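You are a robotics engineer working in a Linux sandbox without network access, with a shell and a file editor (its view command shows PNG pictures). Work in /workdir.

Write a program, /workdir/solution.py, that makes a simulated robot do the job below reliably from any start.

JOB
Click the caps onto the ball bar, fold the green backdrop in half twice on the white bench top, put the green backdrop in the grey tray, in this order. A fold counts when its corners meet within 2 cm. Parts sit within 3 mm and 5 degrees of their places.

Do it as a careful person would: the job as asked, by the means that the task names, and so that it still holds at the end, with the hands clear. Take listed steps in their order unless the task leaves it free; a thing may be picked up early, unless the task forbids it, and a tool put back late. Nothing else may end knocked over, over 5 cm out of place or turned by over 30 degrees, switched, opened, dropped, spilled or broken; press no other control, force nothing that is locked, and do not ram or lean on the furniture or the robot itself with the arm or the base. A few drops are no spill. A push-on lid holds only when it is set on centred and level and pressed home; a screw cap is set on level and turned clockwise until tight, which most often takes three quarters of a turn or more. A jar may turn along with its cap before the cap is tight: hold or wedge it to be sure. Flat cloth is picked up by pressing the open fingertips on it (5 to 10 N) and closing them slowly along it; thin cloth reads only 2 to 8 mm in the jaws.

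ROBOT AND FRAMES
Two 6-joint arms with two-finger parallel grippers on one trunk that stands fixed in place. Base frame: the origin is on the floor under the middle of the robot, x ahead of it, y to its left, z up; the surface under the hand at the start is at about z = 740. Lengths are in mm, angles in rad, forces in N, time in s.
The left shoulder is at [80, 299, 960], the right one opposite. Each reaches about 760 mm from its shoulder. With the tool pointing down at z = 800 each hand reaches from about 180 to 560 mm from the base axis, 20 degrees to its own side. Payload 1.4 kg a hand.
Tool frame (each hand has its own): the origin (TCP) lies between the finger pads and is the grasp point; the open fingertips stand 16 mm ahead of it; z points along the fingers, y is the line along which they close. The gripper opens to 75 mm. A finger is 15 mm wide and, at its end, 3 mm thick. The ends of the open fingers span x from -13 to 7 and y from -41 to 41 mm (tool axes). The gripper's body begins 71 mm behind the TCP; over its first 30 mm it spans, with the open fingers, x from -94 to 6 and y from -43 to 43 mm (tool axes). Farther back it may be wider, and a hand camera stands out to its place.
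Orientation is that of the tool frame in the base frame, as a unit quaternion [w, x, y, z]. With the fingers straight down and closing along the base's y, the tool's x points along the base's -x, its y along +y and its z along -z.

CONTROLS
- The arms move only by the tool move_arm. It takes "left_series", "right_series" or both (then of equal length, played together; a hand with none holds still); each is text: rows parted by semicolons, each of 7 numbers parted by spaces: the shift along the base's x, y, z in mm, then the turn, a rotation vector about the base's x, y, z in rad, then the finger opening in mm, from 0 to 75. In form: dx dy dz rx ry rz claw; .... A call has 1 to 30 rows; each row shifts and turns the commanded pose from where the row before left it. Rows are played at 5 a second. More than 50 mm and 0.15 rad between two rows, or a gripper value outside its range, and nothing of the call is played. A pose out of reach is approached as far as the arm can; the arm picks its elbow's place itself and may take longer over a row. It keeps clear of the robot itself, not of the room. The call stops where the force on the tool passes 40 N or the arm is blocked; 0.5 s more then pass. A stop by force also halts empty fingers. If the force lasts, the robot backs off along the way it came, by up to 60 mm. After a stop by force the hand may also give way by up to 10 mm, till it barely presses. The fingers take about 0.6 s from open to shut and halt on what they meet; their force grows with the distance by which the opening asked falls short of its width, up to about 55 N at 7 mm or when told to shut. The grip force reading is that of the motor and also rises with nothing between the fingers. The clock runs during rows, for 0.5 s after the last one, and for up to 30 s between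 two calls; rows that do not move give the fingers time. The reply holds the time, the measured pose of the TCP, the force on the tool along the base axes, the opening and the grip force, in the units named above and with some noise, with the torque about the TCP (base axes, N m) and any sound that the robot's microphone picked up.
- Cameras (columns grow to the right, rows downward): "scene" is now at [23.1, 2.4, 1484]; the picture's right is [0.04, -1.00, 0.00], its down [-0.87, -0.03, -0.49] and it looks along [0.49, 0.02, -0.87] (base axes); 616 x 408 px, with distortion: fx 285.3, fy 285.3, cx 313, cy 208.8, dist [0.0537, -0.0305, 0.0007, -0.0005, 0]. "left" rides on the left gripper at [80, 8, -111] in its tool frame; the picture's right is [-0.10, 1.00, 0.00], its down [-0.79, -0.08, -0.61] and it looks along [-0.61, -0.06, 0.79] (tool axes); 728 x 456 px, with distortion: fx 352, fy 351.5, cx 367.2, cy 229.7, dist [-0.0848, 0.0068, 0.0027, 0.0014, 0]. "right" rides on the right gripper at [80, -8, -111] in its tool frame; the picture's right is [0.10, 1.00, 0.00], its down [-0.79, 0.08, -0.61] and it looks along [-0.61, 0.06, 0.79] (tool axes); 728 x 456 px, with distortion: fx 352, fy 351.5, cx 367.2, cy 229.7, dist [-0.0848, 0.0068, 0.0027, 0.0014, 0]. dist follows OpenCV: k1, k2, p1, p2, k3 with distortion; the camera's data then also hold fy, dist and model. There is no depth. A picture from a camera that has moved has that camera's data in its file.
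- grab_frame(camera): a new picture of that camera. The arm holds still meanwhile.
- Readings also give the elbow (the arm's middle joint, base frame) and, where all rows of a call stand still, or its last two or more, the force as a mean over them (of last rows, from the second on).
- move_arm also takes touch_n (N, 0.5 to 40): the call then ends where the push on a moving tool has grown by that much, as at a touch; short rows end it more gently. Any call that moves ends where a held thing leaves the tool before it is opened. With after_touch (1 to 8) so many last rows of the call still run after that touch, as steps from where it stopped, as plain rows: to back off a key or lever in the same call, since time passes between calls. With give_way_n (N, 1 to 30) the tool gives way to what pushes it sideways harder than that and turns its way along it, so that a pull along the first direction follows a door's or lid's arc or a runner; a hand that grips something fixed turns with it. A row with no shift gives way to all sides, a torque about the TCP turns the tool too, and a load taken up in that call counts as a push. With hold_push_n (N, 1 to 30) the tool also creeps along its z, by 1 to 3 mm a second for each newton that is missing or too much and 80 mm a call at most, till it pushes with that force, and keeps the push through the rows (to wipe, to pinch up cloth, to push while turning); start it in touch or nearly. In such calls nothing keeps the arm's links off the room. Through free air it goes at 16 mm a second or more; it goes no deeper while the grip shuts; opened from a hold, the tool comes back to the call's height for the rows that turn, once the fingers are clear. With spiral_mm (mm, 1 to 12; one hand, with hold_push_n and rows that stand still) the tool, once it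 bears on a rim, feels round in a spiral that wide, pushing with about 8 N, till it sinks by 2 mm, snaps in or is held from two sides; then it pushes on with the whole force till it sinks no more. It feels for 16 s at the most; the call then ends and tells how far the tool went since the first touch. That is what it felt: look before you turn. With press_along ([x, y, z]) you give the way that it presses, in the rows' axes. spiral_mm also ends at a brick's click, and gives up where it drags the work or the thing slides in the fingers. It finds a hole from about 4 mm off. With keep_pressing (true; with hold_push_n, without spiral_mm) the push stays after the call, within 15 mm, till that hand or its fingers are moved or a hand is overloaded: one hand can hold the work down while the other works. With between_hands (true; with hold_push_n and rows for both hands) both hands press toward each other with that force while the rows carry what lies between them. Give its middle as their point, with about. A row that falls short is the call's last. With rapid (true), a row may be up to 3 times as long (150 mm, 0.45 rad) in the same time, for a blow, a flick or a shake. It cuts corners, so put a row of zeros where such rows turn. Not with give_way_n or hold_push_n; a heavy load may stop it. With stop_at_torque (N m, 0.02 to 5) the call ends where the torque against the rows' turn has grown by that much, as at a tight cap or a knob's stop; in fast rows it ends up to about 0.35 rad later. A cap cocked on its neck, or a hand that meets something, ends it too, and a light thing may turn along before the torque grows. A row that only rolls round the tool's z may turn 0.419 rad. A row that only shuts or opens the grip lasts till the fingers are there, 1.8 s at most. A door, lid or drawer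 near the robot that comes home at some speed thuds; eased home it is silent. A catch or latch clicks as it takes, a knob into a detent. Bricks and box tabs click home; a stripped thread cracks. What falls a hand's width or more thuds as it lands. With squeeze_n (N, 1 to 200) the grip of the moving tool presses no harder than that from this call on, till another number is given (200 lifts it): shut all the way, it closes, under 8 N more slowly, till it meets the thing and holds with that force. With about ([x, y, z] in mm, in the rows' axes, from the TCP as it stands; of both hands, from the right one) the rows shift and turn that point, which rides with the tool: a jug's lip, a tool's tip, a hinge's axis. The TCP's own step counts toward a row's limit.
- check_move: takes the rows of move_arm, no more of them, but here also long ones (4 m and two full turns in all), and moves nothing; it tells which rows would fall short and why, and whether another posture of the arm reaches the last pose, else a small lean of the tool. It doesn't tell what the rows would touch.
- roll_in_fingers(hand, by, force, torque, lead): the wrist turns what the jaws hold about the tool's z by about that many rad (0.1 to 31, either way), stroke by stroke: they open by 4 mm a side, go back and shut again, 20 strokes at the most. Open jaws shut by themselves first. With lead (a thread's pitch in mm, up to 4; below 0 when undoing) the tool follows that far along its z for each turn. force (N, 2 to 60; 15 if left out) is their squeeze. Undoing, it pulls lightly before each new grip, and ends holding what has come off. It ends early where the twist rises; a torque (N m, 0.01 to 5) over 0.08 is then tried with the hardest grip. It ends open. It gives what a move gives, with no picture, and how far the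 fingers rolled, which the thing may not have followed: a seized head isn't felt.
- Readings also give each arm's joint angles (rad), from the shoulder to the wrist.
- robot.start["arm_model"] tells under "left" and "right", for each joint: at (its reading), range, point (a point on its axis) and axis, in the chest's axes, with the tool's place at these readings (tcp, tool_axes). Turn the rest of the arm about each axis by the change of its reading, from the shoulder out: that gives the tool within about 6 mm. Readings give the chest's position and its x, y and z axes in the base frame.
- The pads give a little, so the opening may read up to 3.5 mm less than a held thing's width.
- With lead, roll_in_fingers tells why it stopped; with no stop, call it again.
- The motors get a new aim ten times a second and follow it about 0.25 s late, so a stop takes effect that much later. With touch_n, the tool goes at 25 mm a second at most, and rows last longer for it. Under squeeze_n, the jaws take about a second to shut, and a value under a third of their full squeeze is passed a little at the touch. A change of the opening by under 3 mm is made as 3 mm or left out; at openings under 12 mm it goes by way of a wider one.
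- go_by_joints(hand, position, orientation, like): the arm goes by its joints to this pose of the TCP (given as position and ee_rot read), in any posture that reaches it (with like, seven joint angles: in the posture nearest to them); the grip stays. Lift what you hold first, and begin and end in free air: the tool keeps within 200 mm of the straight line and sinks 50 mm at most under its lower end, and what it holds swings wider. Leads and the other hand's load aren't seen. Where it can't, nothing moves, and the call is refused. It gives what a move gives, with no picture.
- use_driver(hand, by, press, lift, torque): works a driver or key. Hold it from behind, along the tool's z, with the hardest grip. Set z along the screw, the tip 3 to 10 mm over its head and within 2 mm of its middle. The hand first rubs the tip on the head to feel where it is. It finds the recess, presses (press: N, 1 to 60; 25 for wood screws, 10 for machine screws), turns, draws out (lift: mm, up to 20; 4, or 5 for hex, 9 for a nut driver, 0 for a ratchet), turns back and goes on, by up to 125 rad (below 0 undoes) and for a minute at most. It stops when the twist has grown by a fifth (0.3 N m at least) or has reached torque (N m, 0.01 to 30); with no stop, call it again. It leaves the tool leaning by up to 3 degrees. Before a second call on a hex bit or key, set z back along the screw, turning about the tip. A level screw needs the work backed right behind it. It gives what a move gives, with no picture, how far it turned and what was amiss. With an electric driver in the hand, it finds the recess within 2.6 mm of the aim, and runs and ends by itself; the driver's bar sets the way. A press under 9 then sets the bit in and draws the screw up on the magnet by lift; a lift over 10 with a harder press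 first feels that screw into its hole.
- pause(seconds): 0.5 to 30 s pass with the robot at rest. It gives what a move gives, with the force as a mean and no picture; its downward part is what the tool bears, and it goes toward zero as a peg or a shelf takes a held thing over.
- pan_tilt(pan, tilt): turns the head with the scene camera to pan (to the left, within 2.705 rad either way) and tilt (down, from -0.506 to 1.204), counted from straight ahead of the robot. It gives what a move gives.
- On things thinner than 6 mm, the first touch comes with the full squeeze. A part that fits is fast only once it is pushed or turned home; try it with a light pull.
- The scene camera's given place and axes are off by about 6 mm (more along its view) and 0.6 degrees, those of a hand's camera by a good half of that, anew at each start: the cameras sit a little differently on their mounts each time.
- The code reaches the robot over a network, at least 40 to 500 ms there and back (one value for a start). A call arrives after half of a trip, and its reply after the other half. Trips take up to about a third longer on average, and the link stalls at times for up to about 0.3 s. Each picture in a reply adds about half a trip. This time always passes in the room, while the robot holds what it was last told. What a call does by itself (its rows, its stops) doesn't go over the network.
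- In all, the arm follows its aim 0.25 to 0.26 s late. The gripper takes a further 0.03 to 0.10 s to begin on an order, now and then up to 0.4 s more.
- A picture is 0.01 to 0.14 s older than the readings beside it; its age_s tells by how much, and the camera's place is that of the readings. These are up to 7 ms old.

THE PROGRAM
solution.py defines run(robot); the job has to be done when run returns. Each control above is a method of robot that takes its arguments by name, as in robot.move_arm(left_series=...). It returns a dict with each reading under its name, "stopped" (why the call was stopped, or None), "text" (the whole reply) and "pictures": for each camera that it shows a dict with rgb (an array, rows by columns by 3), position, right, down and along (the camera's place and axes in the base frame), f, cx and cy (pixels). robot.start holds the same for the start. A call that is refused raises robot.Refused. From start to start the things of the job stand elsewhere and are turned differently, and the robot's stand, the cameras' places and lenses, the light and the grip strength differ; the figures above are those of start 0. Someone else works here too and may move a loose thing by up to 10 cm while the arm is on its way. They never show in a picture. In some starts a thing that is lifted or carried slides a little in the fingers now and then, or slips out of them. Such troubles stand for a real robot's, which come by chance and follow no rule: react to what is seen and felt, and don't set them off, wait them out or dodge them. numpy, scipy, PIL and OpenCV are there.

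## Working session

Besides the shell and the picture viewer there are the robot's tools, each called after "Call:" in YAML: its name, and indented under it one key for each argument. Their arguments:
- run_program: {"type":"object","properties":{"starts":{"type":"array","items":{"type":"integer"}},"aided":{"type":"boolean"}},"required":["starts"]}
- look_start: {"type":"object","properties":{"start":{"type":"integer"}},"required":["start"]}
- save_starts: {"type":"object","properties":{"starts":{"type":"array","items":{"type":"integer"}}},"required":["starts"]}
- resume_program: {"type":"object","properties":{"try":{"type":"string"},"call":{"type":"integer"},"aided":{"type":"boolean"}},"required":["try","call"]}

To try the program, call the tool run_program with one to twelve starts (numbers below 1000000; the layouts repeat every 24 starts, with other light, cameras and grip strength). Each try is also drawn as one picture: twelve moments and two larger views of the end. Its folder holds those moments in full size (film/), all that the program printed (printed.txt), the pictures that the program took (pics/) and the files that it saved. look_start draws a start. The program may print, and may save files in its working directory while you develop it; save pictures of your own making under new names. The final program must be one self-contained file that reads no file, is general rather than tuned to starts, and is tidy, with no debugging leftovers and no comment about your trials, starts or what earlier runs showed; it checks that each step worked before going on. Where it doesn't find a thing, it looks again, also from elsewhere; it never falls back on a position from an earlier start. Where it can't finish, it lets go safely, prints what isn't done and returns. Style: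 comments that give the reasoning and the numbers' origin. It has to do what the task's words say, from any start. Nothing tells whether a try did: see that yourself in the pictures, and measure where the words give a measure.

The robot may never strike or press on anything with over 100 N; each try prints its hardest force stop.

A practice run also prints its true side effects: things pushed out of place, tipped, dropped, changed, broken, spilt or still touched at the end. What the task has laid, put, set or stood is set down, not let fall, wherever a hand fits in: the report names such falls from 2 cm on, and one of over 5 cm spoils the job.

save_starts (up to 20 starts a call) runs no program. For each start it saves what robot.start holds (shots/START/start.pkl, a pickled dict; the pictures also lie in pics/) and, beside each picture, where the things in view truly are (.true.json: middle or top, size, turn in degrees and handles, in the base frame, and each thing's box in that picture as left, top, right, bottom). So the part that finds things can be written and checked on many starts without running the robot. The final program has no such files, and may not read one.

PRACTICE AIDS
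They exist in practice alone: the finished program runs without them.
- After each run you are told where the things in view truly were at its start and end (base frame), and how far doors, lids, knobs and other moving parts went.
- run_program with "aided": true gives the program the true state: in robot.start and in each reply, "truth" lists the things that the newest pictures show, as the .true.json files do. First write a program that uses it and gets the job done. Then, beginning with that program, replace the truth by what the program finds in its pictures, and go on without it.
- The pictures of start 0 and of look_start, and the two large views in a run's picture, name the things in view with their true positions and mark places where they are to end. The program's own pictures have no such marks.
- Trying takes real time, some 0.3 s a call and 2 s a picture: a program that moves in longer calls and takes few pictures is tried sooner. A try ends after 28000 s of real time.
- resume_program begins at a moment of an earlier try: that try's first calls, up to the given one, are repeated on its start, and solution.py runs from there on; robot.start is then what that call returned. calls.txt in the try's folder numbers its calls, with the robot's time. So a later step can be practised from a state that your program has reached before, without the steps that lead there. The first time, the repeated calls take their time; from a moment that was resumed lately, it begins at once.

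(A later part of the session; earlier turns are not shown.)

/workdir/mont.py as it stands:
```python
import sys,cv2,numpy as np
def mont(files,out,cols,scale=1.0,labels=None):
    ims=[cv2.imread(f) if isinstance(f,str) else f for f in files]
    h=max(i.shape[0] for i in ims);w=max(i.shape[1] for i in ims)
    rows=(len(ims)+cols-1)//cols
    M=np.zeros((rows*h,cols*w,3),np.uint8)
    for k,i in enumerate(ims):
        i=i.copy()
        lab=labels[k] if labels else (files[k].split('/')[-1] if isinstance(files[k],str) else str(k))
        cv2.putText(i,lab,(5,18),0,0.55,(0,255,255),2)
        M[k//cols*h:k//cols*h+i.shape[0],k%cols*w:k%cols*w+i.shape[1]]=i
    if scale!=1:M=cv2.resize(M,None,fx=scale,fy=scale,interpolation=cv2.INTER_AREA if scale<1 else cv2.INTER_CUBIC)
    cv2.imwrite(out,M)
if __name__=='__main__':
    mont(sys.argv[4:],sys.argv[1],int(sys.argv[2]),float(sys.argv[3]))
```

```bash
cd /workdir && cat src/b_vision.py
```

```text
# --------------------------------------------------------------------------------------
# Pictures
# --------------------------------------------------------------------------------------

# Straight pieces of the open left gripper's outline, clockwise as its camera sees them:
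# start and end in tool axes, triangulated from pictures of the open and shut fingers.
# The right gripper is its mirror image.
FINGER_OUTLINE = np.array([
    [-38.6, -60.5, -60.6, 6.3, -60.2, -60.9], [7.2, -60.4, -51.3, 7.1, -44.5, -13.1],
    [7.2, -43.1, -8.6, 7.0, -39.4, 13.4], [6.7, -38.9, 15.4, 6.6, -37.0, 14.6],
    [-9.7, -38.4, 17.1, -54.5, -40.1, -38.1], [0.1, -19.1, -68.7, 0.1, 0.9, -68.7],
    [7.1, 7.9, -62.1, 6.2, 25.2, -61.6], [-38.8, 38.0, -29.1, -2.3, 35.8, 10.3],
    [6.8, 37.4, 14.6, 7.1, 38.8, 14.7], [7.1, 39.5, 12.6, 7.1, 43.4, -8.7],
    [7.2, 44.3, -12.9, 7.4, 58.3, -46.6], [6.9, 59.6, -51.2, 6.7, 59.8, -65.5],
    [3.6, 61.2, -67.4, -33.0, 61.1, -67.4]]).reshape(-1, 2, 3)
# A finger is a tapering plate. For some z: the x of its back edge and its thickness.
# Its front edge is at x = 7 throughout.
FINGER_SECTIONS = [(16, -7, 3), (6, -17, 4.5), (-6, -28, 6), (-20, -41, 10), (-32, -53, 15),
                   (-42, -66, 19), (-52, -94, 24), (-70, -94, 24)]
BLUR_SHRINK = 0.5  # px by which glare from the white bench eats into a dark or red outline


def gripper_parts(opening):
    """Convex pieces, in tool axes, that cover what a hand camera sees of its own gripper."""
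    parts = [grid((-60, 6), (-62, 62), (-68, -100))]
    for s in (1, -1):
        for pair in ((0, 2), (2, 5), (5, 7)):
            sections = [FINGER_SECTIONS[i] for i in pair]
            parts.append(np.vstack([grid((max(x, -66), 7.5), s * (opening / 2 + np.array([0, t])), [z])
                                    for z, x, t in sections]))
        parts.append(grid((-30, 7), s * (opening / 2 + np.array([-36, 25])), (-61, -76)))
    return parts


def grown(mask, pixels):
    disc = cv2.getStructuringElement(cv2.MORPH_ELLIPSE, (2 * pixels + 1,) * 2)
    return cv2.dilate(mask.astype(np.uint8), disc) > 0


class View:
    """One picture with its lens model and the best estimate of the camera's pose."""

    def __init__(self, camera, picture):
        self.camera = camera
        self.rgb = np.asarray(picture["rgb"])
        self.focal = np.array([picture["f"], picture.get("fy", picture["f"])], float)
        self.centre = np.array([picture["cx"], picture["cy"]], float)
        self.dist = np.array(picture.get("dist", np.zeros(5)), float)
        u, _, v = np.linalg.svd(np.array([picture[k] for k in ("right", "down", "along")], float).T)
        self.read_pose = (np.array(picture["position"], float), u @ v)
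        self.pose = self.read_pose
        self.hidden = np.zeros(self.rgb.shape[:2], bool)
        r, g, b = cv2.split(cv2.GaussianBlur(self.rgb.astype(np.float32) / 255, (0, 0), 0.8))
        # Each field is high inside the kind of thing it is named for.
        self.field = {"red": r - np.maximum(g, b), "green": g - np.maximum(r, b),
                      "dark": -np.maximum(r, np.maximum(g, b)), "white": np.minimum(r, np.minimum(g, b))}
        # Ratios do not change with the light; the 0.1 keeps grain in black things out.
        self.red = self.field["red"] > 0.3 * (r + 0.1)
        self.green = self.field["green"] > 0.14 * (g + 0.1)

    def flat(self, points, pose=None):
        """Undistorted image coordinates (x / z, y / z) of points in space."""
        position, axes = self.pose if pose is None else pose
        local = (points - position) @ axes
        return local[..., :2] / np.maximum(local[..., 2:], 1.0)

    def distort(self, flat):
        k1, k2, p1, p2, k3 = self.dist
        x, y = np.moveaxis(flat, -1, 0)
        r = np.minimum(x * x + y * y, 2.0)  # the polynomial folds back outside the picture
        gain = 1 + r * (k1 + r * (k2 + r * k3))
        skew = np.minimum(1, 2.0 / (x * x + y * y + 1e-9))
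        bent = np.stack([x * gain + skew * (2 * p1 * x * y + p2 * (3 * x * x + y * y)),
                         y * gain + skew * (2 * p2 * x * y + p1 * (x * x + 3 * y * y))], -1)
        return np.clip(bent * self.focal + self.centre, -5000, 5000)

    def pixels(self, points, pose=None):
        return self.distort(self.flat(points, pose))

    def on_plane(self, pixels, z):
        """Where the rays through these pixels meet the level z."""
        pixels = np.asarray(pixels, float)
        flat = (pixels - self.centre) / self.focal
        for _ in range(8):
            flat = flat + (pixels - self.distort(flat)) / self.focal
        ray = np.concatenate([flat, np.ones_like(flat[..., :1])], -1) @ self.pose[1].T
        return self.pose[0] + ray * (z - self.pose[0][2]) / np.minimum(ray[..., 2:], -0.02)

    @staticmethod
    def sample(image, pixels, outside):
        """The image's values at the nearest pixels."""
        x, y = np.moveaxis(np.rint(pixels).astype(int), -1, 0)
        inside = (x >= 0) & (y >= 0) & (x < image.shape[1]) & (y < image.shape[0])
        return np.where(inside, image[y * inside, x * inside], outside)

    def sees(self, points):
        return ~self.sample(self.hidden, self.pixels(points), True)

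    def cover(self, bodies, pose=None, grow=0):
        """The mask of the pixels that these convex bodies (clouds of points) cover."""
        mask = np.zeros(self.hidden.shape, np.uint8)
        for body in bodies:
            rim = self.outline(body, pose, gap=6, whole=True)[1]
            if len(rim):
                cv2.fillPoly(mask, [np.rint(rim).astype(np.int32)], 1)
        return grown(mask, grow)

    def outline(self, body, pose=None, gap=4, whole=False):
        """Points along a convex body's silhouette, with their pixels and outward normals."""
        pose = self.pose if pose is None else pose
        depth = (body - pose[0]) @ pose[1][:, 2]
        body, depth = body[depth > 10], depth[depth > 10]
        if len(body) < 3:
            return np.zeros((0, 3)), np.zeros((0, 2)), np.zeros((0, 2))
        flat = self.flat(body, pose)
        hull = cv2.convexHull(flat.astype(np.float32), returnPoints=False)[:, 0]
        a, b = hull, np.roll(hull, -1)
        run = np.r_[0, np.cumsum(np.linalg.norm(flat[b] - flat[a], axis=1))]
        spots = np.linspace(0, run[-1], int(min(run[-1] * self.focal[0] / gap, 500)) + 8, endpoint=False)
        if whole:
            spots = np.union1d(spots, run[:-1])
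        k = np.clip(np.searchsorted(run, spots, "right") - 1, 0, len(a) - 1)
        a, b, t = a[k], b[k], (spots - run[k]) / (run[k + 1] - run[k] + 1e-12)
        t = t * depth[a] / (t * depth[a] + (1 - t) * depth[b])
        points = body[a] + t[:, None] * (body[b] - body[a])
        here = self.flat(points, pose)
        pixels = self.distort(here)
        tangent = unit(self.distort(here + 1e-3 * unit(flat[b] - flat[a])) - pixels)
        return points, pixels, tangent[:, ::-1] * [1, -1]

    def find_edges(self, kind, pixels, normals, reach, hidden):
        """The steepest fall of a field along each normal: its pixel, and the fall over 2 px."""
        if not len(pixels):
            return pixels, np.zeros(0)
        steps = np.arange(-reach - 1.5, reach + 1.6, 0.5)
        spots = (pixels[:, None] + steps[:, None] * normals[:, None]).astype(np.float32)
        profile = cv2.remap(self.field[kind], spots[..., 0], spots[..., 1], cv2.INTER_LINEAR,
                            borderMode=cv2.BORDER_REPLICATE)
        blind = self.sample(hidden, spots, True)
        fall = np.where(blind[:, :-4] | blind[:, 4:], 0, profile[:, :-4] - profile[:, 4:])
        k, rows = fall[:, 1:-1].argmax(1) + 1, np.arange(len(fall))
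        before, peak, after = fall[rows, k - 1], fall[rows, k], fall[rows, k + 1]
        is_peak = (np.minimum(before, after) > 0) & (peak >= np.maximum(before, after))
        offset = steps[k + 2] + is_peak * 0.25 * (before - after) / np.minimum(before - 2 * peak + after, -1e-6)
        return pixels + offset[:, None] * normals, peak * is_peak


def robust_step(misfit, x, prior, step, scale, noise=1.5):
    """Gauss-Newton steps on pixel misfits with Cauchy weights, with a zero-mean prior on x.

    `prior` is an information matrix. Neighbouring edge points err together, hence a noise
    of 1.5 px although each is found to 0.3 px. Gives x, its information and the misfits.
    """
    for _ in range(3):
        r, jacobian = slopes(misfit, x, step)
        weighted = jacobian.T / (1 + (r / scale) ** 2) / noise ** 2
        information = weighted @ jacobian + prior
        x = x - np.linalg.solve(information, weighted @ r + prior @ x)
    return x, information, misfit(x)


def nudged(pose, x):
    """A pose shifted by x[:3] and turned by x[3:6], both along its parent's axes."""
    return pose[0] + x[:3], turn(x[3:6]) @ pose[1]


POSE_STEP = np.array([0.1] * 3 + [3e-4] * 3)


def nominal_mount(hand):
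    """A hand camera's pose in tool axes as the robot reports it."""
    s = SIDE[hand]
    along = unit([-0.6094, -0.0597 * s, 0.7906])
    right = unit(np.cross([-0.7869, -0.0771 * s, -0.6123], along))
    return np.array([80.5, 7.7 * s, -110.8]), np.c_[right, np.cross(along, right), along]


def fit_mount(view):
    """The camera's true pose in tool axes, from the outline of the fully open fingers."""
    s, nominal = SIDE[view.camera], nominal_mount(view.camera)
    ends = FINGER_OUTLINE * [1, s, 1]
    counts = np.clip(np.linalg.norm(ends[:, 1] - ends[:, 0], axis=1) / 4, 3, 14).astype(int)
    points = np.vstack([np.linspace(a, b, n) for (a, b), n in zip(ends, counts)])
    pixels = view.pixels(points, nominal)
    ahead = view.pixels(points + 0.01 * np.repeat(ends[:, 1] - ends[:, 0], counts, 0), nominal)
    normals = s * unit(ahead - pixels)[:, ::-1] * [1, -1]
    # The mount is some mm off, up to 30 px on the fingers: search before fitting.
    shifts = grid(*[np.arange(-9, 9.1, 1.0)] * 3)
    trial = view.pixels(points - shifts[:, None], nominal)
    contrast = sum(w * view.sample(view.field["dark"], trial - w * 4 * normals, -0.5) for w in (1, -1))
    x = np.r_[shifts[np.clip(contrast, -0.25, 0.25).sum(1).argmax()], 0, 0, 0]
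    prior = np.diag(1 / np.array([2.5] * 3 + [0.3 * DEG] * 3) ** 2)
    for reach in (6, 4, 2, 2):
        found, strength = view.find_edges("dark", view.pixels(points, nudged(nominal, x)), normals, reach,
                                          np.zeros_like(view.hidden))

        def misfit(y):
            return (((view.pixels(points, nudged(nominal, y)) - found) * normals).sum(1) + 0.65)[strength > 0.06]

        x, _, r = robust_step(misfit, x, prior, POSE_STEP, reach / 3, noise=0.7)
    return nudged(nominal, x), np.sum(np.abs(r) < 1) / len(points)


# --------------------------------------------------------------------------------------
# The ball bar and the caps, with sizes measured in calibrated pictures
# --------------------------------------------------------------------------------------

BAR_LENGTH, BAR_WIDTH, BAR_TOP = 260.0, 44.0, BENCH_Z + 17.5
BALL_SPOTS, BALL_RADIUS, BALL_Z = (-105.0, -35.0, 35.0, 105.0), 15.0, BENCH_Z + 46.5
COLLAR_RADIUS, COLLAR_TOP = 16.0, BENCH_Z + 24.0  # the bright disc at the foot of each stem
CAP_RADIUS, CAP_LENGTH = 19.0, 50.0
SEATED_Z = BAR_TOP + CAP_LENGTH / 2


def bar_points(bar, local):
    """Points given along the bar, across it and by height, for a bar pose (x, y, heading)."""
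    return np.asarray(local, float) @ turn_about(2, bar[2]).T + [bar[0], bar[1], 0]


def cap_body(centre, axis):
    """A cap's silhouette shape; both of its ends have a small bevel."""
    return np.vstack([cylinder(centre, axis, CAP_RADIUS, CAP_LENGTH - 2.5),
                      cylinder(centre, axis, CAP_RADIUS - 1.2, CAP_LENGTH - 0.5)])


def bar_bodies(bar, eye, capped):
    """(kind, points) for the convex parts of the bar that a camera at `eye` can see."""
    slab = np.vstack([grid((-a, a), (-b, b), (BENCH_Z, BAR_TOP))
                      for a, b in ((BAR_LENGTH / 2, BAR_WIDTH / 2 - 2), (BAR_LENGTH / 2 - 2, BAR_WIDTH / 2))])
    bodies = [("dark", bar_points(bar, slab))]
    for k, along in enumerate(BALL_SPOTS):
        ball, collar, seat = bar_points(bar, [[along, 0, z] for z in (BALL_Z, COLLAR_TOP - 3, SEATED_Z)])
        if k in capped:
            bodies.append(("red", cap_body(seat, UP)))
            continue
        sight = ball - eye
        near = BALL_RADIUS ** 2 / (sight @ sight)
        bodies.append(("white", cylinder(ball - near * sight, unit(sight), BALL_RADIUS * np.sqrt(1 - near), 0)))
        bodies.append(("collar", cylinder(collar, UP, COLLAR_RADIUS, 6)))
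    return bodies


def search_bar(view, poses):
    """How well each bar pose fits: dark between the balls, bright balls, bright bench around."""
    dark = [[x, y, BAR_TOP] for x in (-126, -70, 0, 70, 126) for y in (-15, 15)]
    dark += [[x, y, BAR_TOP - 4] for x in (-105, -35, 35, 105) for y in (-20, 20)]
    around = [[x, y, BENCH_Z + 8] for x in (-110, -70, 0, 70, 110) for y in (-38, 38)]
    around += [[x, y, BENCH_Z + 8] for x in (-146, 146) for y in (-12, 12)]
    c, s = np.cos(poses[:, 2:]), np.sin(poses[:, 2:])
    value = -view.field["dark"] / np.percentile(-view.field["dark"], 80)
    brightness = np.where(view.red, 1, np.clip((value - 0.35) / 0.35, 0, 1))
    brightness = np.where(view.hidden, 0.5, brightness)
    score = 0
    for local, sign in ((dark, -1), (around, 1), ([[x, 0, BALL_Z] for x in BALL_SPOTS], 1)):
        x, y, z = np.array(local, float).T
        points = np.stack([poses[:, :1] + c * x - s * y, poses[:, 1:2] + s * x + c * y, 0 * c + z], -1)
        score = score + sign * (2 * view.sample(brightness, view.pixels(points), 0.5) - 1).mean(1) / 3
    return score


# --------------------------------------------------------------------------------------
# The cloth
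# --------------------------------------------------------------------------------------

CLOTH_Z = BENCH_Z + 1.0


def raised(points, z=CLOTH_Z):
    points = np.asarray(points, float)[..., :2]
    return np.concatenate([points, np.full_like(points[..., :1], z)], -1)


def fit_line(points, scale):
    """A robust line through 2D points: a point on it, its direction and the share that fits."""
    middle, along = np.median(points, 0), unit(np.median(points[len(points) // 2:], 0) - np.median(points[:len(points) // 2], 0))
    for width in (3 * scale, scale, scale):
        weight = 1 / (1 + ((points - middle) @ [-along[1], along[0]] / width) ** 2)
        middle = weight @ points / weight.sum()
        along = np.linalg.svd((points - middle) * np.sqrt(weight)[:, None], full_matrices=False)[2][0]
    return middle, along, np.mean(np.abs((points - middle) @ [-along[1], along[0]]) < scale)


def find_corner(view, corners, k, doubt, z=CLOTH_Z, span=70.0):
    """Where corner k of a flat green polygon shows, from its two edges; None if it does not."""
    corners = raised(corners, z)
    corner, ways = corners[k], [unit(corners[(k + d) % 4] - corners[k]) for d in (1, -1)]
    pixel_size = np.linalg.norm(corner - view.pose[0]) / view.focal[0]
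    for reach in (np.clip(doubt / pixel_size, 3, 40), 3):
        lines = []
        for way, other in (ways, ways[::-1]):
            points = corner + np.linspace(max(6, 2.5 * pixel_size), span, 20)[:, None] * way
            pixels = view.pixels(points)
            normals = unit(view.pixels(points + way) - pixels)[:, ::-1] * [1, -1]
            normals *= -np.sign(((view.pixels(points + other) - pixels) * normals).sum(1))[:, None]
            found, strength = view.find_edges("green", pixels, normals, reach, view.hidden)
            good = (strength > 0.035) & view.sample(view.green, found - 3 * normals, False) \
                & (view.sample(view.field["white"], found + 3 * normals, 0) > 0.3)  # bench, not arm, beyond it
            if good.sum() < 9 or not good[:8].any():
                return None
            middle, along, share = fit_line(view.on_plane(found[good], z)[:, :2], 0.4 + 0.5 * pixel_size)
            if (share < 0.7 and reach == 3) or abs(along @ way[:2]) < 0.95:
                return None
            lines.append((middle, along * np.sign(along @ way[:2])))
        (a, u), (b, v) = lines
        corner, ways = raised(a + u * np.linalg.solve(np.c_[u, -v], b - a)[0], z), [raised(u, 0), raised(v, 0)]
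    return corner


# --------------------------------------------------------------------------------------
# Self-calibration
# --------------------------------------------------------------------------------------

class Calibration:
    """A Kalman filter over the errors of the readings and the places of fixed landmarks.

    A joint's true angle is its reading plus an offset (up to 4 degrees), a share of its
    travel, and play that depends on which way the motor pulls. Each picture of the bar, or
    of the cloth's corners, measures the camera's true pose and so corrects these.
    """

    ARM_SPREAD = np.r_[[2.5 * DEG] * 6, [0.6 * DEG] * 6, [0.08 * DEG] * 6, 1.0, 1.0, 2.0]
    USUAL_PLAY = np.array([-0.2, -0.09, -0.02, -0.1, -0.1, -0.07]) * DEG
    INDEX = {"left": np.arange(21), "right": np.arange(21, 42), "scene": np.arange(42, 48),
             "bar": np.arange(48, 51), "cloth": np.arange(51, 59)}
    VIEW_SPREAD = np.array([0.5] * 3 + [0.15 * DEG] * 3)  # what the model leaves unexplained

    def __init__(self):
        spread = np.r_[self.ARM_SPREAD, self.ARM_SPREAD, [5.0] * 3, [0.6 * DEG] * 3, np.ones(11)]
        self.x = np.zeros(len(spread))
        self.cov = np.diag(spread ** 2)
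        self.mount = {hand: nominal_mount(hand) for hand in SIDE}

    @property
    def bar(self):
        return self.x[self.INDEX["bar"]]

    @property
    def cloth(self):
        return self.x[self.INDEX["cloth"]].reshape(4, 2)

    def set_landmark(self, name, value, spread):
        i = self.INDEX[name]
        self.x[i] = np.ravel(value)
        self.cov[i, :] = self.cov[:, i] = 0
        self.cov[i, i] = np.square(spread)

    def joint_error(self, hand, q, pull, x=None):
        e = (self.x if x is None else x)[self.INDEX[hand]]
        return e[:6] + e[6:12] * (q - JOINT_MIDDLE) + (e[12:18] + self.USUAL_PLAY) * pull

    def tool_pose(self, hand, q, pull, x=None):
        position, axes = forward(hand, q + self.joint_error(hand, q, pull, x))
        return position + axes @ (self.x if x is None else x)[self.INDEX[hand][18:]], axes

    def motor_angles(self, hand, pose, pull=0.0):
        """The readings at which the tool truly has this pose, and the reach left over."""
        q, spare = inverse(hand, pose[0] - pose[1] @ self.x[self.INDEX[hand][18:]], pose[1])
        return q - self.joint_error(hand, q - self.joint_error(hand, q, pull), pull), spare

    def camera_pose(self, view, x=None):
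        if view.camera == "scene":
            e = (self.x if x is None else x)[self.INDEX["scene"]]
            position, axes = view.read_pose
            return position + axes @ e[:3], axes @ turn(e[3:])
        position, axes = self.tool_pose(view.camera, view.q, view.pull, x)
        offset, facing = self.mount[view.camera]
        return position + axes @ offset, axes @ facing

    def local_problem(self, view, landmark):
        """The view's unknowns are its camera's pose and one landmark: their slopes and spread."""
        pose = self.camera_pose(view)
        used = np.r_[self.INDEX[view.camera], self.INDEX[landmark]]

        def local(values):
            x = self.x.copy()
            x[used] = values
            position, axes = self.camera_pose(view, x)
            return np.r_[position, turn_between(pose[1], axes), x[self.INDEX[landmark]]]

        link = np.zeros((6 + len(self.INDEX[landmark]), len(self.x)))
        link[:, used] = slopes(local, self.x[used], np.full(len(used), 1e-4))[1]
        spread = link @ self.cov @ link.T
        spread[:6, :6] += np.diag(self.VIEW_SPREAD ** 2)
        return pose, link, np.linalg.inv(spread)

    def absorb(self, link, prior, step, information):
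        """Carries the solution of a view's local problem over to the whole state."""
        gain = self.cov @ link.T @ prior
        self.x = self.x + gain @ step
        self.cov = self.cov - gain @ (np.linalg.inv(prior) - np.linalg.inv(information)) @ gain.T
        self.cov = (self.cov + self.cov.T) / 2

    def see_bar(self, view, capped=(), unsure=()):
        """Fits the bar's outlines in a view and learns from them. True if they fitted.

        `capped` are the balls with a seated cap; what stands at those in `unsure` is ignored.
        """
        pose, link, prior = self.local_problem(view, "bar")
        bar = self.bar
        ignored = view.hidden | view.cover([cylinder(bar_points(bar, [BALL_SPOTS[k], 0, BALL_Z + 5]), UP, 27, 70)
                                            for k in unsure], pose)
        not_red = ignored | grown(view.red, 2)

        def edges(x, reach):
            camera, place = nudged(pose, x), bar + x[6:]
            bodies = bar_bodies(place, camera[0], capped)
            covers = [view.cover([body], camera, 2) for _, body in bodies]
            ranges = [np.linalg.norm(body.mean(0) - camera[0]) for _, body in bodies]
            rows = []
            for i, (kind, body) in enumerate(bodies):
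                if kind == "collar":
                    continue
                points, pixels, normals = view.outline(body, camera)
                keep = ~view.sample(ignored if kind == "red" else not_red, pixels, True)
                for j, (other, _) in enumerate(bodies):
                    if j not in (0, i) and (i == 0 or other == "collar" or ranges[j] < ranges[i]):
                        keep &= ~view.sample(covers[j], pixels, False)
                if kind == "white":  # a ball stands out only against the dark bar
                    keep &= view.sample(covers[0], pixels + 5 * normals, False)
                points, pixels, normals = points[keep], pixels[keep], normals[keep]
                found, strength = view.find_edges(kind, pixels, normals, reach, ignored if kind == "red" else not_red)
                local = (points - [place[0], place[1], 0]) @ turn_about(2, place[2])
                rows.append(np.c_[local, found, normals, strength, np.full(len(found), BLUR_SHRINK * (kind != "white")),
                                  np.full(len(found), kind == "red")])
            return np.vstack(rows)

        # Start from the picture shift, within what is still uncertain, that meets most edges.
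        rows = edges(np.zeros(9), 1)
        if len(rows) < 30:
            return False
        spread = np.linalg.inv(prior)
        middle = rows[:, :3].mean(0)
        _, move = slopes(lambda x: view.pixels(bar_points(bar + x[6:], middle), nudged(pose, x)), np.zeros(9),
                         np.r_[POSE_STEP, 0.1, 0.1, 3e-4])
        doubt = move @ spread @ move.T
        span = np.clip(3 * np.sqrt(np.diag(doubt)), 4, 70)
        shifts = grid(*[np.arange(-s, s + 1, 2.0) for s in span])
        spots = view.pixels(bar_points(bar, rows[:, :3]), pose) + shifts[:, None]
        sign = np.where(rows[:, 8] > 0, 1, -1)
        fall = 0
        for side in (1, -1):
            probe = spots - 3.5 * side * rows[:, 5:7]
            value = np.where(rows[:, 9] > 0, view.sample(view.field["red"], probe, np.nan),
                             sign * view.sample(view.field["dark"], probe, np.nan))
            fall = fall + side * np.where(view.sample(view.hidden, probe, True), np.nan, value)
        best = shifts[np.clip(np.nan_to_num(fall), -0.3, 0.3).sum(1).argmax()]
        x = spread @ move.T @ np.linalg.solve(doubt + np.eye(2), best)

        for reach in (9, 6, 4, 2, 2):
            rows = edges(x, reach)
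            expected, rows = len(rows), rows[rows[:, 7] > 0.08]
            if len(rows) < 25:
                return False

            def misfit(y):
                gap = view.pixels(bar_points(bar + y[6:], rows[:, :3]), nudged(pose, y)) - rows[:, 3:5]
                return (gap * rows[:, 5:7]).sum(1) - rows[:, 8]

            x, information, r = robust_step(misfit, x, prior, np.r_[POSE_STEP, 0.1, 0.1, 3e-4], reach / 3)
        view.bar_fit = (np.sum(np.abs(r) < 1.2) / expected, x @ prior @ x, expected)  #DEV
        if np.sum(np.abs(r) < 1.2) < 0.6 * expected or x @ prior @ x > 80:
            return False
        self.absorb(link, prior, x, information)
        view.pose = nudged(pose, x)
        return True

    def see_cloth(self, view):
        """Learns from the corners of the cloth while it lies open. Gives how many were used."""
        pose, link, prior = self.local_problem(view, "cloth")
        view.pose, corners, step = pose, self.cloth, np.r_[POSE_STEP, np.full(8, 0.1)]
        spread, seen = np.linalg.inv(prior), {}

        def pixels(x):
            return view.pixels(raised(corners + x[6:].reshape(4, 2)), nudged(pose, x))

        move = slopes(lambda x: pixels(x).ravel(), np.zeros(14), step)[1].reshape(4, 2, -1)
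        sizes = np.linalg.norm(raised(corners) - pose[0], axis=1) / view.focal[0]
        for k in range(4):
            doubt = 3 * np.sqrt(np.trace(move[k] @ spread @ move[k].T)) * sizes[k]
            found = find_corner(view, corners, k, doubt + 3)
            if found is not None:
                seen[k] = view.pixels(found)
        if not seen:
            return 0
        keys = list(seen)
        noise = np.hypot(0.5, 0.7 / sizes[keys])[:, None]  # px; the cloth's own corner is good to 0.7 mm

        def misfit(x):
            return ((pixels(x)[keys] - list(seen.values())) / noise).ravel()

        x, information, r = robust_step(misfit, np.zeros(14), prior, step, np.inf, noise=1.0)
        view.cloth_fit = (len(keys), x @ prior @ x + r @ r)  #DEV
        if x @ prior @ x + r @ r > 12 + 5 * len(keys):
            return 0
        self.absorb(link, prior, x, information)
        view.pose = nudged(pose, x)
        return len(keys)
```

```bash
cd /workdir && cat src/c_motion.py && cat build.py && cat xdev.py && cat x5.py && cat show.sh
```

```text
# --------------------------------------------------------------------------------------
# Motion
# --------------------------------------------------------------------------------------

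# A joint stops this far short of its command (measured in slow sweeps), so every
# command leads the wanted angle by that much in the direction of travel.
FRICTION_BAND = np.array([0.42, 1.2, 1.15, 1.15, 1.1, 0.72]) * DEG
STIFFNESS = np.array([80, 80, 80, 10, 10, 10]) * 1000.0  # N mm/rad, from pressing on the bench
ROW_SHIFT, ROW_TURN = 48.0, 0.145  # just inside move_arm's limits for a row
OPEN = 75.0


class Stopped(Exception):
    """A move was cut short by force, or fell short of its pose."""


class Arm:
    """One arm's readings, and what it was last told."""

    def __init__(self, hand, calibration, reply):
        self.hand, self.calibration = hand, calibration
        self.read(reply)
        self.goal = self.q  # the motor angles wanted
        self.lead = np.zeros(6)  # the command's lead over them
        self.told = forward(hand, self.q)  # move_arm's rows count from this pose
        self.adrift = False  # True while `told` is only a guess
        self.opening = OPEN

    def read(self, reply):
        self.q = np.delete(np.array(reply[self.hand + "_joint angles"], float), 2)
        self.width = float(reply[self.hand + "_grip_width"])
        self.force = np.array(reply[self.hand + "_wrist_force"], float)

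    @property
    def pull(self):
        """For each joint, from -1 to 1, which way its motor pulls."""
        return np.clip((self.goal + self.lead - self.q) / (0.65 * FRICTION_BAND), -1, 1)

    @property
    def pose(self):
        """Where the tool truly is."""
        return self.calibration.tool_pose(self.hand, self.q, self.pull)

    @property
    def target(self):
        """Where the tool is meant to be."""
        return self.calibration.tool_pose(self.hand, self.goal, np.clip(self.lead / FRICTION_BAND, -1, 1))

    def angles(self, pose):
        return self.calibration.motor_angles(self.hand, pose)[0]

    def give(self, force):
        """How far the commands must lead the joints for the tool to push with this force."""
        points, axes, (tip, _) = arm_chain(self.hand, self.goal)
        return np.cross(axes, tip - points) @ force / STIFFNESS

    def rows_to(self, command, opening):
        """The rows that take the commanded pose to these joint angles."""
        pose = forward(self.hand, command)
        shift, spin = pose[0] - self.told[0], turn_between(self.told[1], pose[1])
        self.told, self.opening = pose, opening
        return np.r_[shift, spin, opening]

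    def step_to(self, q, opening, extra=0.0):
        """The row for one step of a path; `extra` is added to the command, to push."""
        self.lead = np.clip(self.lead + 8 * (q - self.goal), -FRICTION_BAND, FRICTION_BAND)
        self.goal = q
        return self.rows_to(q + self.lead + extra, opening)


class Rig:
    """Moves the arms in true coordinates and takes calibrated pictures."""

    def __init__(self, robot):
        self.robot = robot
        self.calibration = Calibration()
        self.arms = {hand: Arm(hand, self.calibration, robot.start) for hand in SIDE}
        self.reply = robot.start

    def note(self, reply):
        self.reply = reply
        for arm in self.arms.values():
            arm.read(reply)
        return reply

    def play(self, rows, **options):
        """Plays {hand: rows} together, splitting rows that are too long for move_arm."""
        count = max(len(series) for series in rows.values())
        table = np.array([list(series) + [np.r_[np.zeros(6), series[-1][6]]] * (count - len(series))
                          for series in rows.values()])
        size = np.maximum(np.linalg.norm(table[..., :3], axis=2) / ROW_SHIFT,
                          np.linalg.norm(table[..., 3:6], axis=2) / ROW_TURN)
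        parts = np.maximum(np.ceil(size.max(0)), 1).astype(int)
        table[..., :6] /= parts[:, None]
        table = np.repeat(table, parts, axis=1)
        for first in range(0, table.shape[1], 30):
            series = {hand + "_series": "; ".join(" ".join(f"{v:.5f}" for v in row) for row in part[first:first + 30])
                      for hand, part in zip(rows, table)}
            self.note(self.robot.move_arm(**series, **options))
            if self.reply["stopped"] or "out of reach" in self.reply["text"]:
                # The robot has changed the commanded pose to about where the arm got to.
                for arm in (self.arms[hand] for hand in rows):
                    arm.lead = arm.lead * ("now the measured one" not in self.reply["text"])
                    arm.goal, arm.told, arm.adrift = arm.q, forward(arm.hand, arm.q + arm.lead), True
                raise Stopped(self.reply["stopped"] or "a pose was out of reach")

    def anchor(self, hand):
        """Makes the commanded pose known again; go_by_joints is the one absolute command."""
        arm = self.arms[hand]
        if arm.adrift:
            position, axes = forward(hand, arm.q)
            try:
                reply = self.robot.go_by_joints(
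                    hand=hand, position=position.tolist(), like=np.insert(arm.q, 2, 0).tolist(),
                    orientation=np.roll(Rotation.from_matrix(axes).as_quat(), 1).tolist())
            except self.robot.Refused:
                return
            arm.goal, arm.lead, arm.told, arm.adrift = arm.q, np.zeros(6), (position, axes), bool(reply["stopped"])
            self.note(reply)

    def follow(self, paths, opening=None, **options):
        """Follows {hand: motor angles for each row}."""
        self.play({hand: [self.arms[hand].step_to(q, self.arms[hand].opening if opening is None else opening)
                          for q in path] for hand, path in paths.items()}, **options)

    def line_path(self, hand, poses, step, start=None):
        """Motor angles along straight lines through these poses, `step` mm to a row."""
        arm, path = self.arms[hand], []
        here = arm.target if start is None else start
        for pose in poses:
            size = max(np.linalg.norm(pose[0] - here[0]), 300 * np.linalg.norm(turn_between(here[1], pose[1])))
            count = int(size / step) + 1
            path += [arm.angles(blend(here, pose, (k + 1) / count)) for k in range(count)]
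            here = pose
        return path

    def line(self, hand, *poses, step=25.0, opening=None, **options):
        path = self.line_path(hand, poses, step)
        self.follow({hand: path + path[-1:]}, opening, **options)

    def joint_path(self, start, end):
        count = int(np.max(np.abs(end - start) / [0.07, 0.08, 0.08, 0.1, 0.12, 0.12])) + 1
        return list(np.linspace(start, end, count + 1)[1:])

    def swing(self, goals, opening=None):
        """Moves in joint space to {hand: motor angles}."""
        for hand in goals:
            self.anchor(hand)
        self.follow({hand: self.joint_path(self.arms[hand].goal, q) + [q] for hand, q in goals.items()}, opening)

    def settle(self, hand, pose=None, within=0.8, tries=4):
        """Trims each joint's command until the tool is at the pose. Gives the miss in mm."""
        arm = self.arms[hand]
        pose = arm.target if pose is None else pose
        for attempt in range(tries + 1):
            now = arm.pose
            miss = max(np.linalg.norm(pose[0] - now[0]), 80 * np.linalg.norm(turn_between(now[1], pose[1])))
            if miss < within or attempt == tries:
                return miss
            goal = self.calibration.motor_angles(hand, pose, arm.pull)[0]
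            error, held = goal - arm.q, arm.goal + arm.lead - arm.q
            # A joint that has to go on is pulled that much harder; one that has to
            # go back must first cross its friction band.
            onward = error * held > 0.6 * FRICTION_BAND * np.abs(error)
            lead = np.where(onward, held, 0.9 * FRICTION_BAND * np.sign(error))
            lead = np.where(np.abs(error) < 0.06 * DEG, held - error, lead)
            arm.goal, arm.lead = goal, np.clip(lead, -1.8 * FRICTION_BAND, 1.8 * FRICTION_BAND)
            self.play({hand: [arm.rows_to(arm.goal + arm.lead, arm.opening), np.r_[np.zeros(6), arm.opening]]})

    def grip(self, openings, rows=3, **options):
        for hand, opening in openings.items():
            self.arms[hand].opening = opening
        self.play({hand: [np.r_[np.zeros(6), opening]] * rows for hand, opening in openings.items()}, **options)

    def as_view(self, camera, picture):
        view = View(camera, picture)
        if camera in SIDE:
            arm = self.arms[camera]
            offset, facing = nominal_mount(camera)
            axes = view.read_pose[1] @ facing.T  # the camera's data have more digits than the readings
            view.q, view.pull = inverse(camera, view.read_pose[0] - axes @ offset, axes)[0], arm.pull
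            view.hidden = view.cover(gripper_parts(arm.width), self.calibration.mount[camera], 4)
        view.pose = self.calibration.camera_pose(view)
        return view

    def look(self, camera):
        reply = self.robot.grab_frame(camera=camera)
        view = self.as_view(camera, reply["pictures"][camera])
        view.truth = reply.get("truth")  #DEV
        return view
import glob,sys,re
final='final' in sys.argv
s=''.join(open(f).read() for f in sorted(glob.glob('/workdir/src/[a-y]_*.py')))
if final:
    s=re.sub(r'(?ms)^[ ]*#DEV\{\n.*?#DEV\}\n','',s)
    s=''.join(l for l in s.splitlines(True) if '#DEV' not in l)
    open('/workdir/solution.py','w').write(s)
else:
    open('/workdir/lib.py','w').write(s)
    ex=[a for a in sys.argv[1:] if a.endswith('.py')]
    if ex or 'dev' in sys.argv: open('/workdir/solution.py','w').write(s+''.join('\n\n'+open(e).read() for e in ex))
#DEV helpers appended to experiments
import pickle,sys,time
np.set_printoptions(precision=2,suppress=True,linewidth=190)
_f=None
def P(*a):
    global _f
    if _f is None:_f=open('log.txt','w')
    print(*a,file=_f,flush=True)
def T(rig,name): return [t for t in rig.reply.get('truth',[]) if t['name']==name]
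def view_pose(cal,hand,target,axes,dist,off=20):
    """tool pose with target at distance dist on the ray `off` degrees from tool z"""
    m=cal.mount[hand][0];ray=np.array([-np.sin(off*DEG),-0.05*SIDE[hand],np.cos(off*DEG)])
    return np.asarray(target,float)-axes@(m+dist*ray),axes
def quick_cal(rig,hands=('left','right')):
    cal=rig.calibration
    for h in SIDE: cal.mount[h]=fit_mount(View(h,rig.robot.start['pictures'][h]))[0]
    bar=np.array(T(rig,'ball bar')[0]['centre']);cal.set_landmark('bar',[bar[0],bar[1],0],[.5,.5,.003])
    park=PARK
    for h in hands:
        o='left' if h=='right' else 'right'
        rig.swing({o:rig.arms[o].angles(park[o])})
        az=heading(bar-arm_root(h))
        L=[(0,10,0,330),(50,0,20,300),(-50,0,-20,300),(0,22,0,290),(30,20,-15,260),(-30,20,15,260),(60,15,25,270),(-60,15,-25,270),(0,0,0,250)] if h=='left' else [(0,35,0,420),(-30,30,20,400),(20,40,-10,380),(-50,20,35,400),(0,50,0,360)]
        for y,l,s,d in L:
            pose=view_pose(cal,h,bar,tool_axes(az+y*DEG,l*DEG,s*DEG),d)
            q,sp=cal.motor_angles(h,pose)
            if sp<10 or pose[0][2]<850 or (q<JOINT_LOW+.1).any() or (q>JOINT_HIGH-.1).any():P('skip',h,y,l,s,sp,pose[0]);continue
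            rig.swing({h:q});v=rig.look(h);ok=cal.see_bar(v);P(h,ok,np.array(getattr(v,'bar_fit',0)),cal.x[cal.INDEX[h][:6]]/DEG)
    rig.swing({h:rig.arms[h].angles(park[h]) for h in SIDE})
def dump(rig,name='state.pkl',**more):
    pickle.dump((rig.calibration.__dict__,{h:{k:v for k,v in a.__dict__.items() if k!='calibration'} for h,a in rig.arms.items()},more),open(name,'wb'))
def restore(robot,path):
    rig=Rig(robot);d=pickle.load(open(path,'rb'));rig.calibration.__dict__.update(d[0])
    for h in SIDE:rig.arms[h].__dict__.update(d[1][h])
    rig.note(robot.start);rig.more=d[2] if len(d)>2 else {};return rig
def cloth(rig):
    c=T(rig,'green backdrop');return np.array(c[0]['own_corners']) if c else None
def st(rig,tag,hands=SIDE):
    c=T(rig,'green backdrop')
    P(tag,'t',rig.reply['time'],*[f"{h[0]} {rig.arms[h].pose[0].round(1)} e{(rig.arms[h].pose[0]-rig.arms[h].target[0]).round(1)} F{rig.arms[h].force} w{rig.arms[h].width}" for h in hands],c and (np.array(c[0].get('own_corners')).astype(int).tolist(),c[0].get('top_z'),c[0].get('lies_open')))
def tip_pose(p,R):
    "pose whose lowest fingertip corner is at height p.z, tip centre over p"
    low=min((R@[x,0,16])[2] for x in(-7,7));c=R@[0,0,16];return np.array([p[0]-c[0],p[1]-c[1],p[2]-low]),R
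def lines(rig,ways,step=15,opening=None,hold=1):
    hs=list(ways);here={h:rig.arms[h].target for h in hs};paths={h:[] for h in hs}
    for k in range(len(ways[hs[0]])):
        n=int(max(max(np.linalg.norm(ways[h][k][0]-here[h][0]),300*np.linalg.norm(turn_between(here[h][1],ways[h][k][1]))) for h in hs)/step)+1
        for h in hs:
            paths[h]+=[rig.arms[h].angles(blend(here[h],ways[h][k],(i+1)/n)) for i in range(n)];here[h]=ways[h][k]
    rig.follow({h:p+p[-1:]*hold for h,p in paths.items()},opening)
def pinch(rig,poses,w,F=9):
    rig.swing({h:rig.arms[h].angles(shifted(p,60*UP)) for h,p in poses.items()},opening=w)
    lines(rig,{h:[shifted(p,12*UP)] for h,p in poses.items()})
    lines(rig,{h:[shifted(p,5*UP)] for h,p in poses.items()},step=4)
    for h in poses:rig.settle(h,shifted(poses[h],5*UP),within=1.2)
    lines(rig,{h:[p] for h,p in poses.items()},step=3)
    rows={}
    for h in poses:
        a=rig.arms[h];e=a.give(-F*UP)
        rows[h]=[a.step_to(a.goal,w,e*t) for t in(.5,1,1)]
    rig.play(rows);st(rig,'press',poses)
    rig.play({h:[np.r_[np.zeros(6),x] for x in list(np.arange(w-4,11,-4))+[0,0,0]] for h in poses})
    for h in poses:rig.arms[h].opening=0
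    st(rig,'shut',poses)
PARK={'left':(np.array([330,440,1000.]),tool_axes(25*DEG,15*DEG)),'right':(np.array([330,-440,1000.]),tool_axes(-25*DEG,15*DEG))}
def park(rig):rig.swing({h:rig.arms[h].angles(PARK[h]) for h in SIDE})
def pics(rig,*c):
    for x in c:rig.look(x)
_note=Rig.note
KNOWN=('time','left_','right_','chest','head pan','truth')
def note(self,reply):
    _note(self,reply)
    extra=[l[:260] for l in reply['text'].splitlines() if not l.startswith(KNOWN) and 'joints allow' not in l]
    if extra:P('  REPLY',reply['time'],extra)
    for h,a in self.arms.items():
        d=(inverse(h,*a.told)[0]-a.q)/DEG
        if getattr(self,'watch',0) and np.abs(d).max()>2.5:P('  OFF',reply['time'],h,d)
    return reply
Rig.note=note
def cloth_cal(rig):
    cal=rig.calibration;C=cloth(rig);cal.set_landmark('cloth',C[:,:2]+[1,-1],3.0);mid=C.mean(0)
    v=rig.look('scene');P('scene',cal.see_bar(v),cal.see_cloth(v),getattr(v,'cloth_fit',0))
    for h in SIDE:
        s=SIDE[h];n=C[0 if s>0 else 1];f=C[3 if s>0 else 2]
        for tgt,y,l,sd,d in[(mid,0,10,0,330),(mid,-90*s,20,0,330),((n+f)/2,-90*s,0,0,300),(n,-90*s,0,0,220),(n,-20*s,0,0,220),(f,0,30,0,220),(mid,-45*s,25,0,300)]:
            pose=view_pose(cal,h,tgt,turn_about(1,-(l if abs(y)==90 else 0)*DEG)@tool_axes(y*DEG,(0 if abs(y)==90 else l)*DEG,sd*DEG),d,off=15)
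            q,sp=cal.motor_angles(h,pose)
            if sp<10 or pose[0][2]<820 or (q<JOINT_LOW+.1).any() or (q>JOINT_HIGH-.1).any() or (pose[0]+pose[1]@[87,0,-120])[0]<195:P('skip',h,y,l,sp,pose[0]);continue
            rig.swing({h:q});v=rig.look(h);pre=v.pose;k=cal.see_cloth(v);ok=cal.see_bar(v)
            P(h,y,l,k,np.array(getattr(v,'cloth_fit',0)),ok,np.array(getattr(v,'bar_fit',0)),'moved',v.pose[0]-pre[0],turn_between(pre[1],v.pose[1])/DEG,cal.x[cal.INDEX[h][:6]]/DEG)
        rig.swing({h:rig.arms[h].angles(PARK[h])})
    P(cal.cloth-C[:,:2],cal.bar)
def press_pose(p,R,w):
    low=min((R@[x,y,16])[2] for x in(-7,7) for y in(-w/2,w/2));c=R@[0,0,16];return np.array([p[0]-c[0],p[1]-c[1],p[2]-low]),R
def pinch1(rig,poses,w,F=7,rate=4,first=True):
    if first:rig.swing({h:rig.arms[h].angles(shifted(p,50*UP)) for h,p in poses.items()},opening=w)
    lines(rig,{h:[shifted(p,14*UP)] for h,p in poses.items()},opening=w)
    lines(rig,{h:[shifted(p,7*UP)] for h,p in poses.items()},step=4)
    for h in poses:rig.settle(h,shifted(poses[h],7*UP),within=1.0)
    lines(rig,{h:[shifted(p,-2*UP)] for h,p in poses.items()},step=3)
    rows={};out={}
    for h in poses:
        a=rig.arms[h];e=a.give(-F*UP)
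        rows[h]=[a.step_to(a.goal,w,e*t) for t in(.5,1,1)]
    rig.play(rows)
    for h in poses:a=rig.arms[h];out[h]=[a.pose[0]-poses[h][0],turn_between(poses[h][1],a.pose[1])/DEG,a.force[2]]
    ws=list(np.arange(w-rate,0,-rate))+[0,0,0]
    rig.play({h:[np.r_[0,0,.05*(-1)**i,0,0,0,x] for i,x in enumerate(ws+[0]*(len(ws)%2))] for h in poses})
    for h in poses:a=rig.arms[h];a.opening=0;out[h]+=[a.pose[0]-poses[h][0],a.width]
    return out

def pinch2(rig,poses,w,F=6,first=True):
    if first:rig.swing({h:rig.arms[h].angles(shifted(p,50*UP)) for h,p in poses.items()},opening=w)
    lines(rig,{h:[shifted(p,16*UP),shifted(p,12*UP),shifted(p,9*UP)] for h,p in poses.items()},opening=w)
    for h in poses:rig.settle(h,shifted(poses[h],9*UP),within=1.8,tries=2)
    rows={}
    for h in poses:
        a=rig.arms[h];rows[h]=[a.step_to(a.angles(shifted(poses[h],z*UP)),w) for z in(6,3,0)];e=a.give(-F*UP)
        rows[h]+=[a.step_to(a.goal,w,e*t) for t in(.5,1,1)]
    rig.play(rows);st(rig,'press',poses)
    for h in poses:
        a=rig.arms[h];dz=a.pose[0][2]-poses[h][0][2];a.goal=a.angles(shifted(poses[h],dz*UP));e=a.give(-F*UP)
        ws=list(np.arange(w-4,0,-4))+[0,0,0]
        rows[h]=[a.rows_to(a.goal+a.lead+e*(1+.01*(-1)**i),x) for i,x in enumerate(ws)]
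    try:rig.play(rows)
    except Stopped as e:P('STOP',e);rig.grip({h:0 for h in poses},rows=1)
    st(rig,'shut',poses)
def run(robot):
    rig=restore(robot,'/workdir/runs/017_start0/state.pkl');cal=rig.calibration
    C=cloth(rig);w=40;L=308
    near={'left':C[0],'right':C[1]}
    u=unit(C[2]+C[3]-C[0]-C[1]);u[2]=0;v=np.cross(UP,u);yaw=heading(u)
    def R(h,lean,yaw=0):return turn_about(1,-lean*DEG)@tool_axes(yaw-SIDE[h]*np.pi/2)
    g={h:raised(near[h]+(w/2+7)*u-SIDE[h]*v*14) for h in SIDE}
    pinch2(rig,{h:press_pose(g[h],R(h,3,yaw),w) for h in SIDE},w);pics(rig,'left','right')
    span=np.linalg.norm(g['left']-g['right'])-8;y0=25;x0=300
    def at(x,z,lean):return {h:tip_pose(np.array([x,y0+SIDE[h]*span/2,741+z]),R(h,lean)) for h in SIDE}
    def go(*W,step=20):lines(rig,{h:[w[h] for w in W] for h in SIDE},step=step)
    lines(rig,{h:[shifted(rig.arms[h].target,30*UP)] for h in SIDE});st(rig,'lift')
    go(at(320,150,5),at(320,L+10,25));st(rig,'hang');pics(rig,'left','right','scene')
    go(at(x0-15,L+5,25),at(x0+10,L-30,25),at(x0+L/2+5,L/2,10));st(rig,'laid');pics(rig,'left','right','scene')
    C=cloth(rig);e={'left':C[3],'right':C[2]}
    def fin(z,back):return {h:tip_pose(e[h]+[back+10,-SIDE[h]*16,z],R(h,0)) for h in SIDE}
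    go(fin(50,35));st(rig,'near');pics(rig,'left','right')
    go(fin(4,0),step=8);st(rig,'down');pics(rig,'left','right')
    rig.grip({h:w+6 for h in SIDE},rows=1);st(rig,'open')
    lines(rig,{h:[shifted(rig.arms[h].target,90*UP)] for h in SIDE});st(rig,'up');pics(rig,'left','right')
    park(rig);pics(rig,'scene');rig.note(robot.pause(seconds=.5));st(rig,'end');dump(rig)
#!/bin/bash
# show.sh [cols] [scale] [run]: log + montage of the newest run
d=${3:-$(ls -d runs/* | tail -1)}; echo $d; cut -c1-${W:-300} $d/log.txt; tail -1 $d/calls.txt
python3 mont.py v/a.png ${1:-4} ${2:-0.6} $(ls $d/pics/*.png | grep -v /000_)
```

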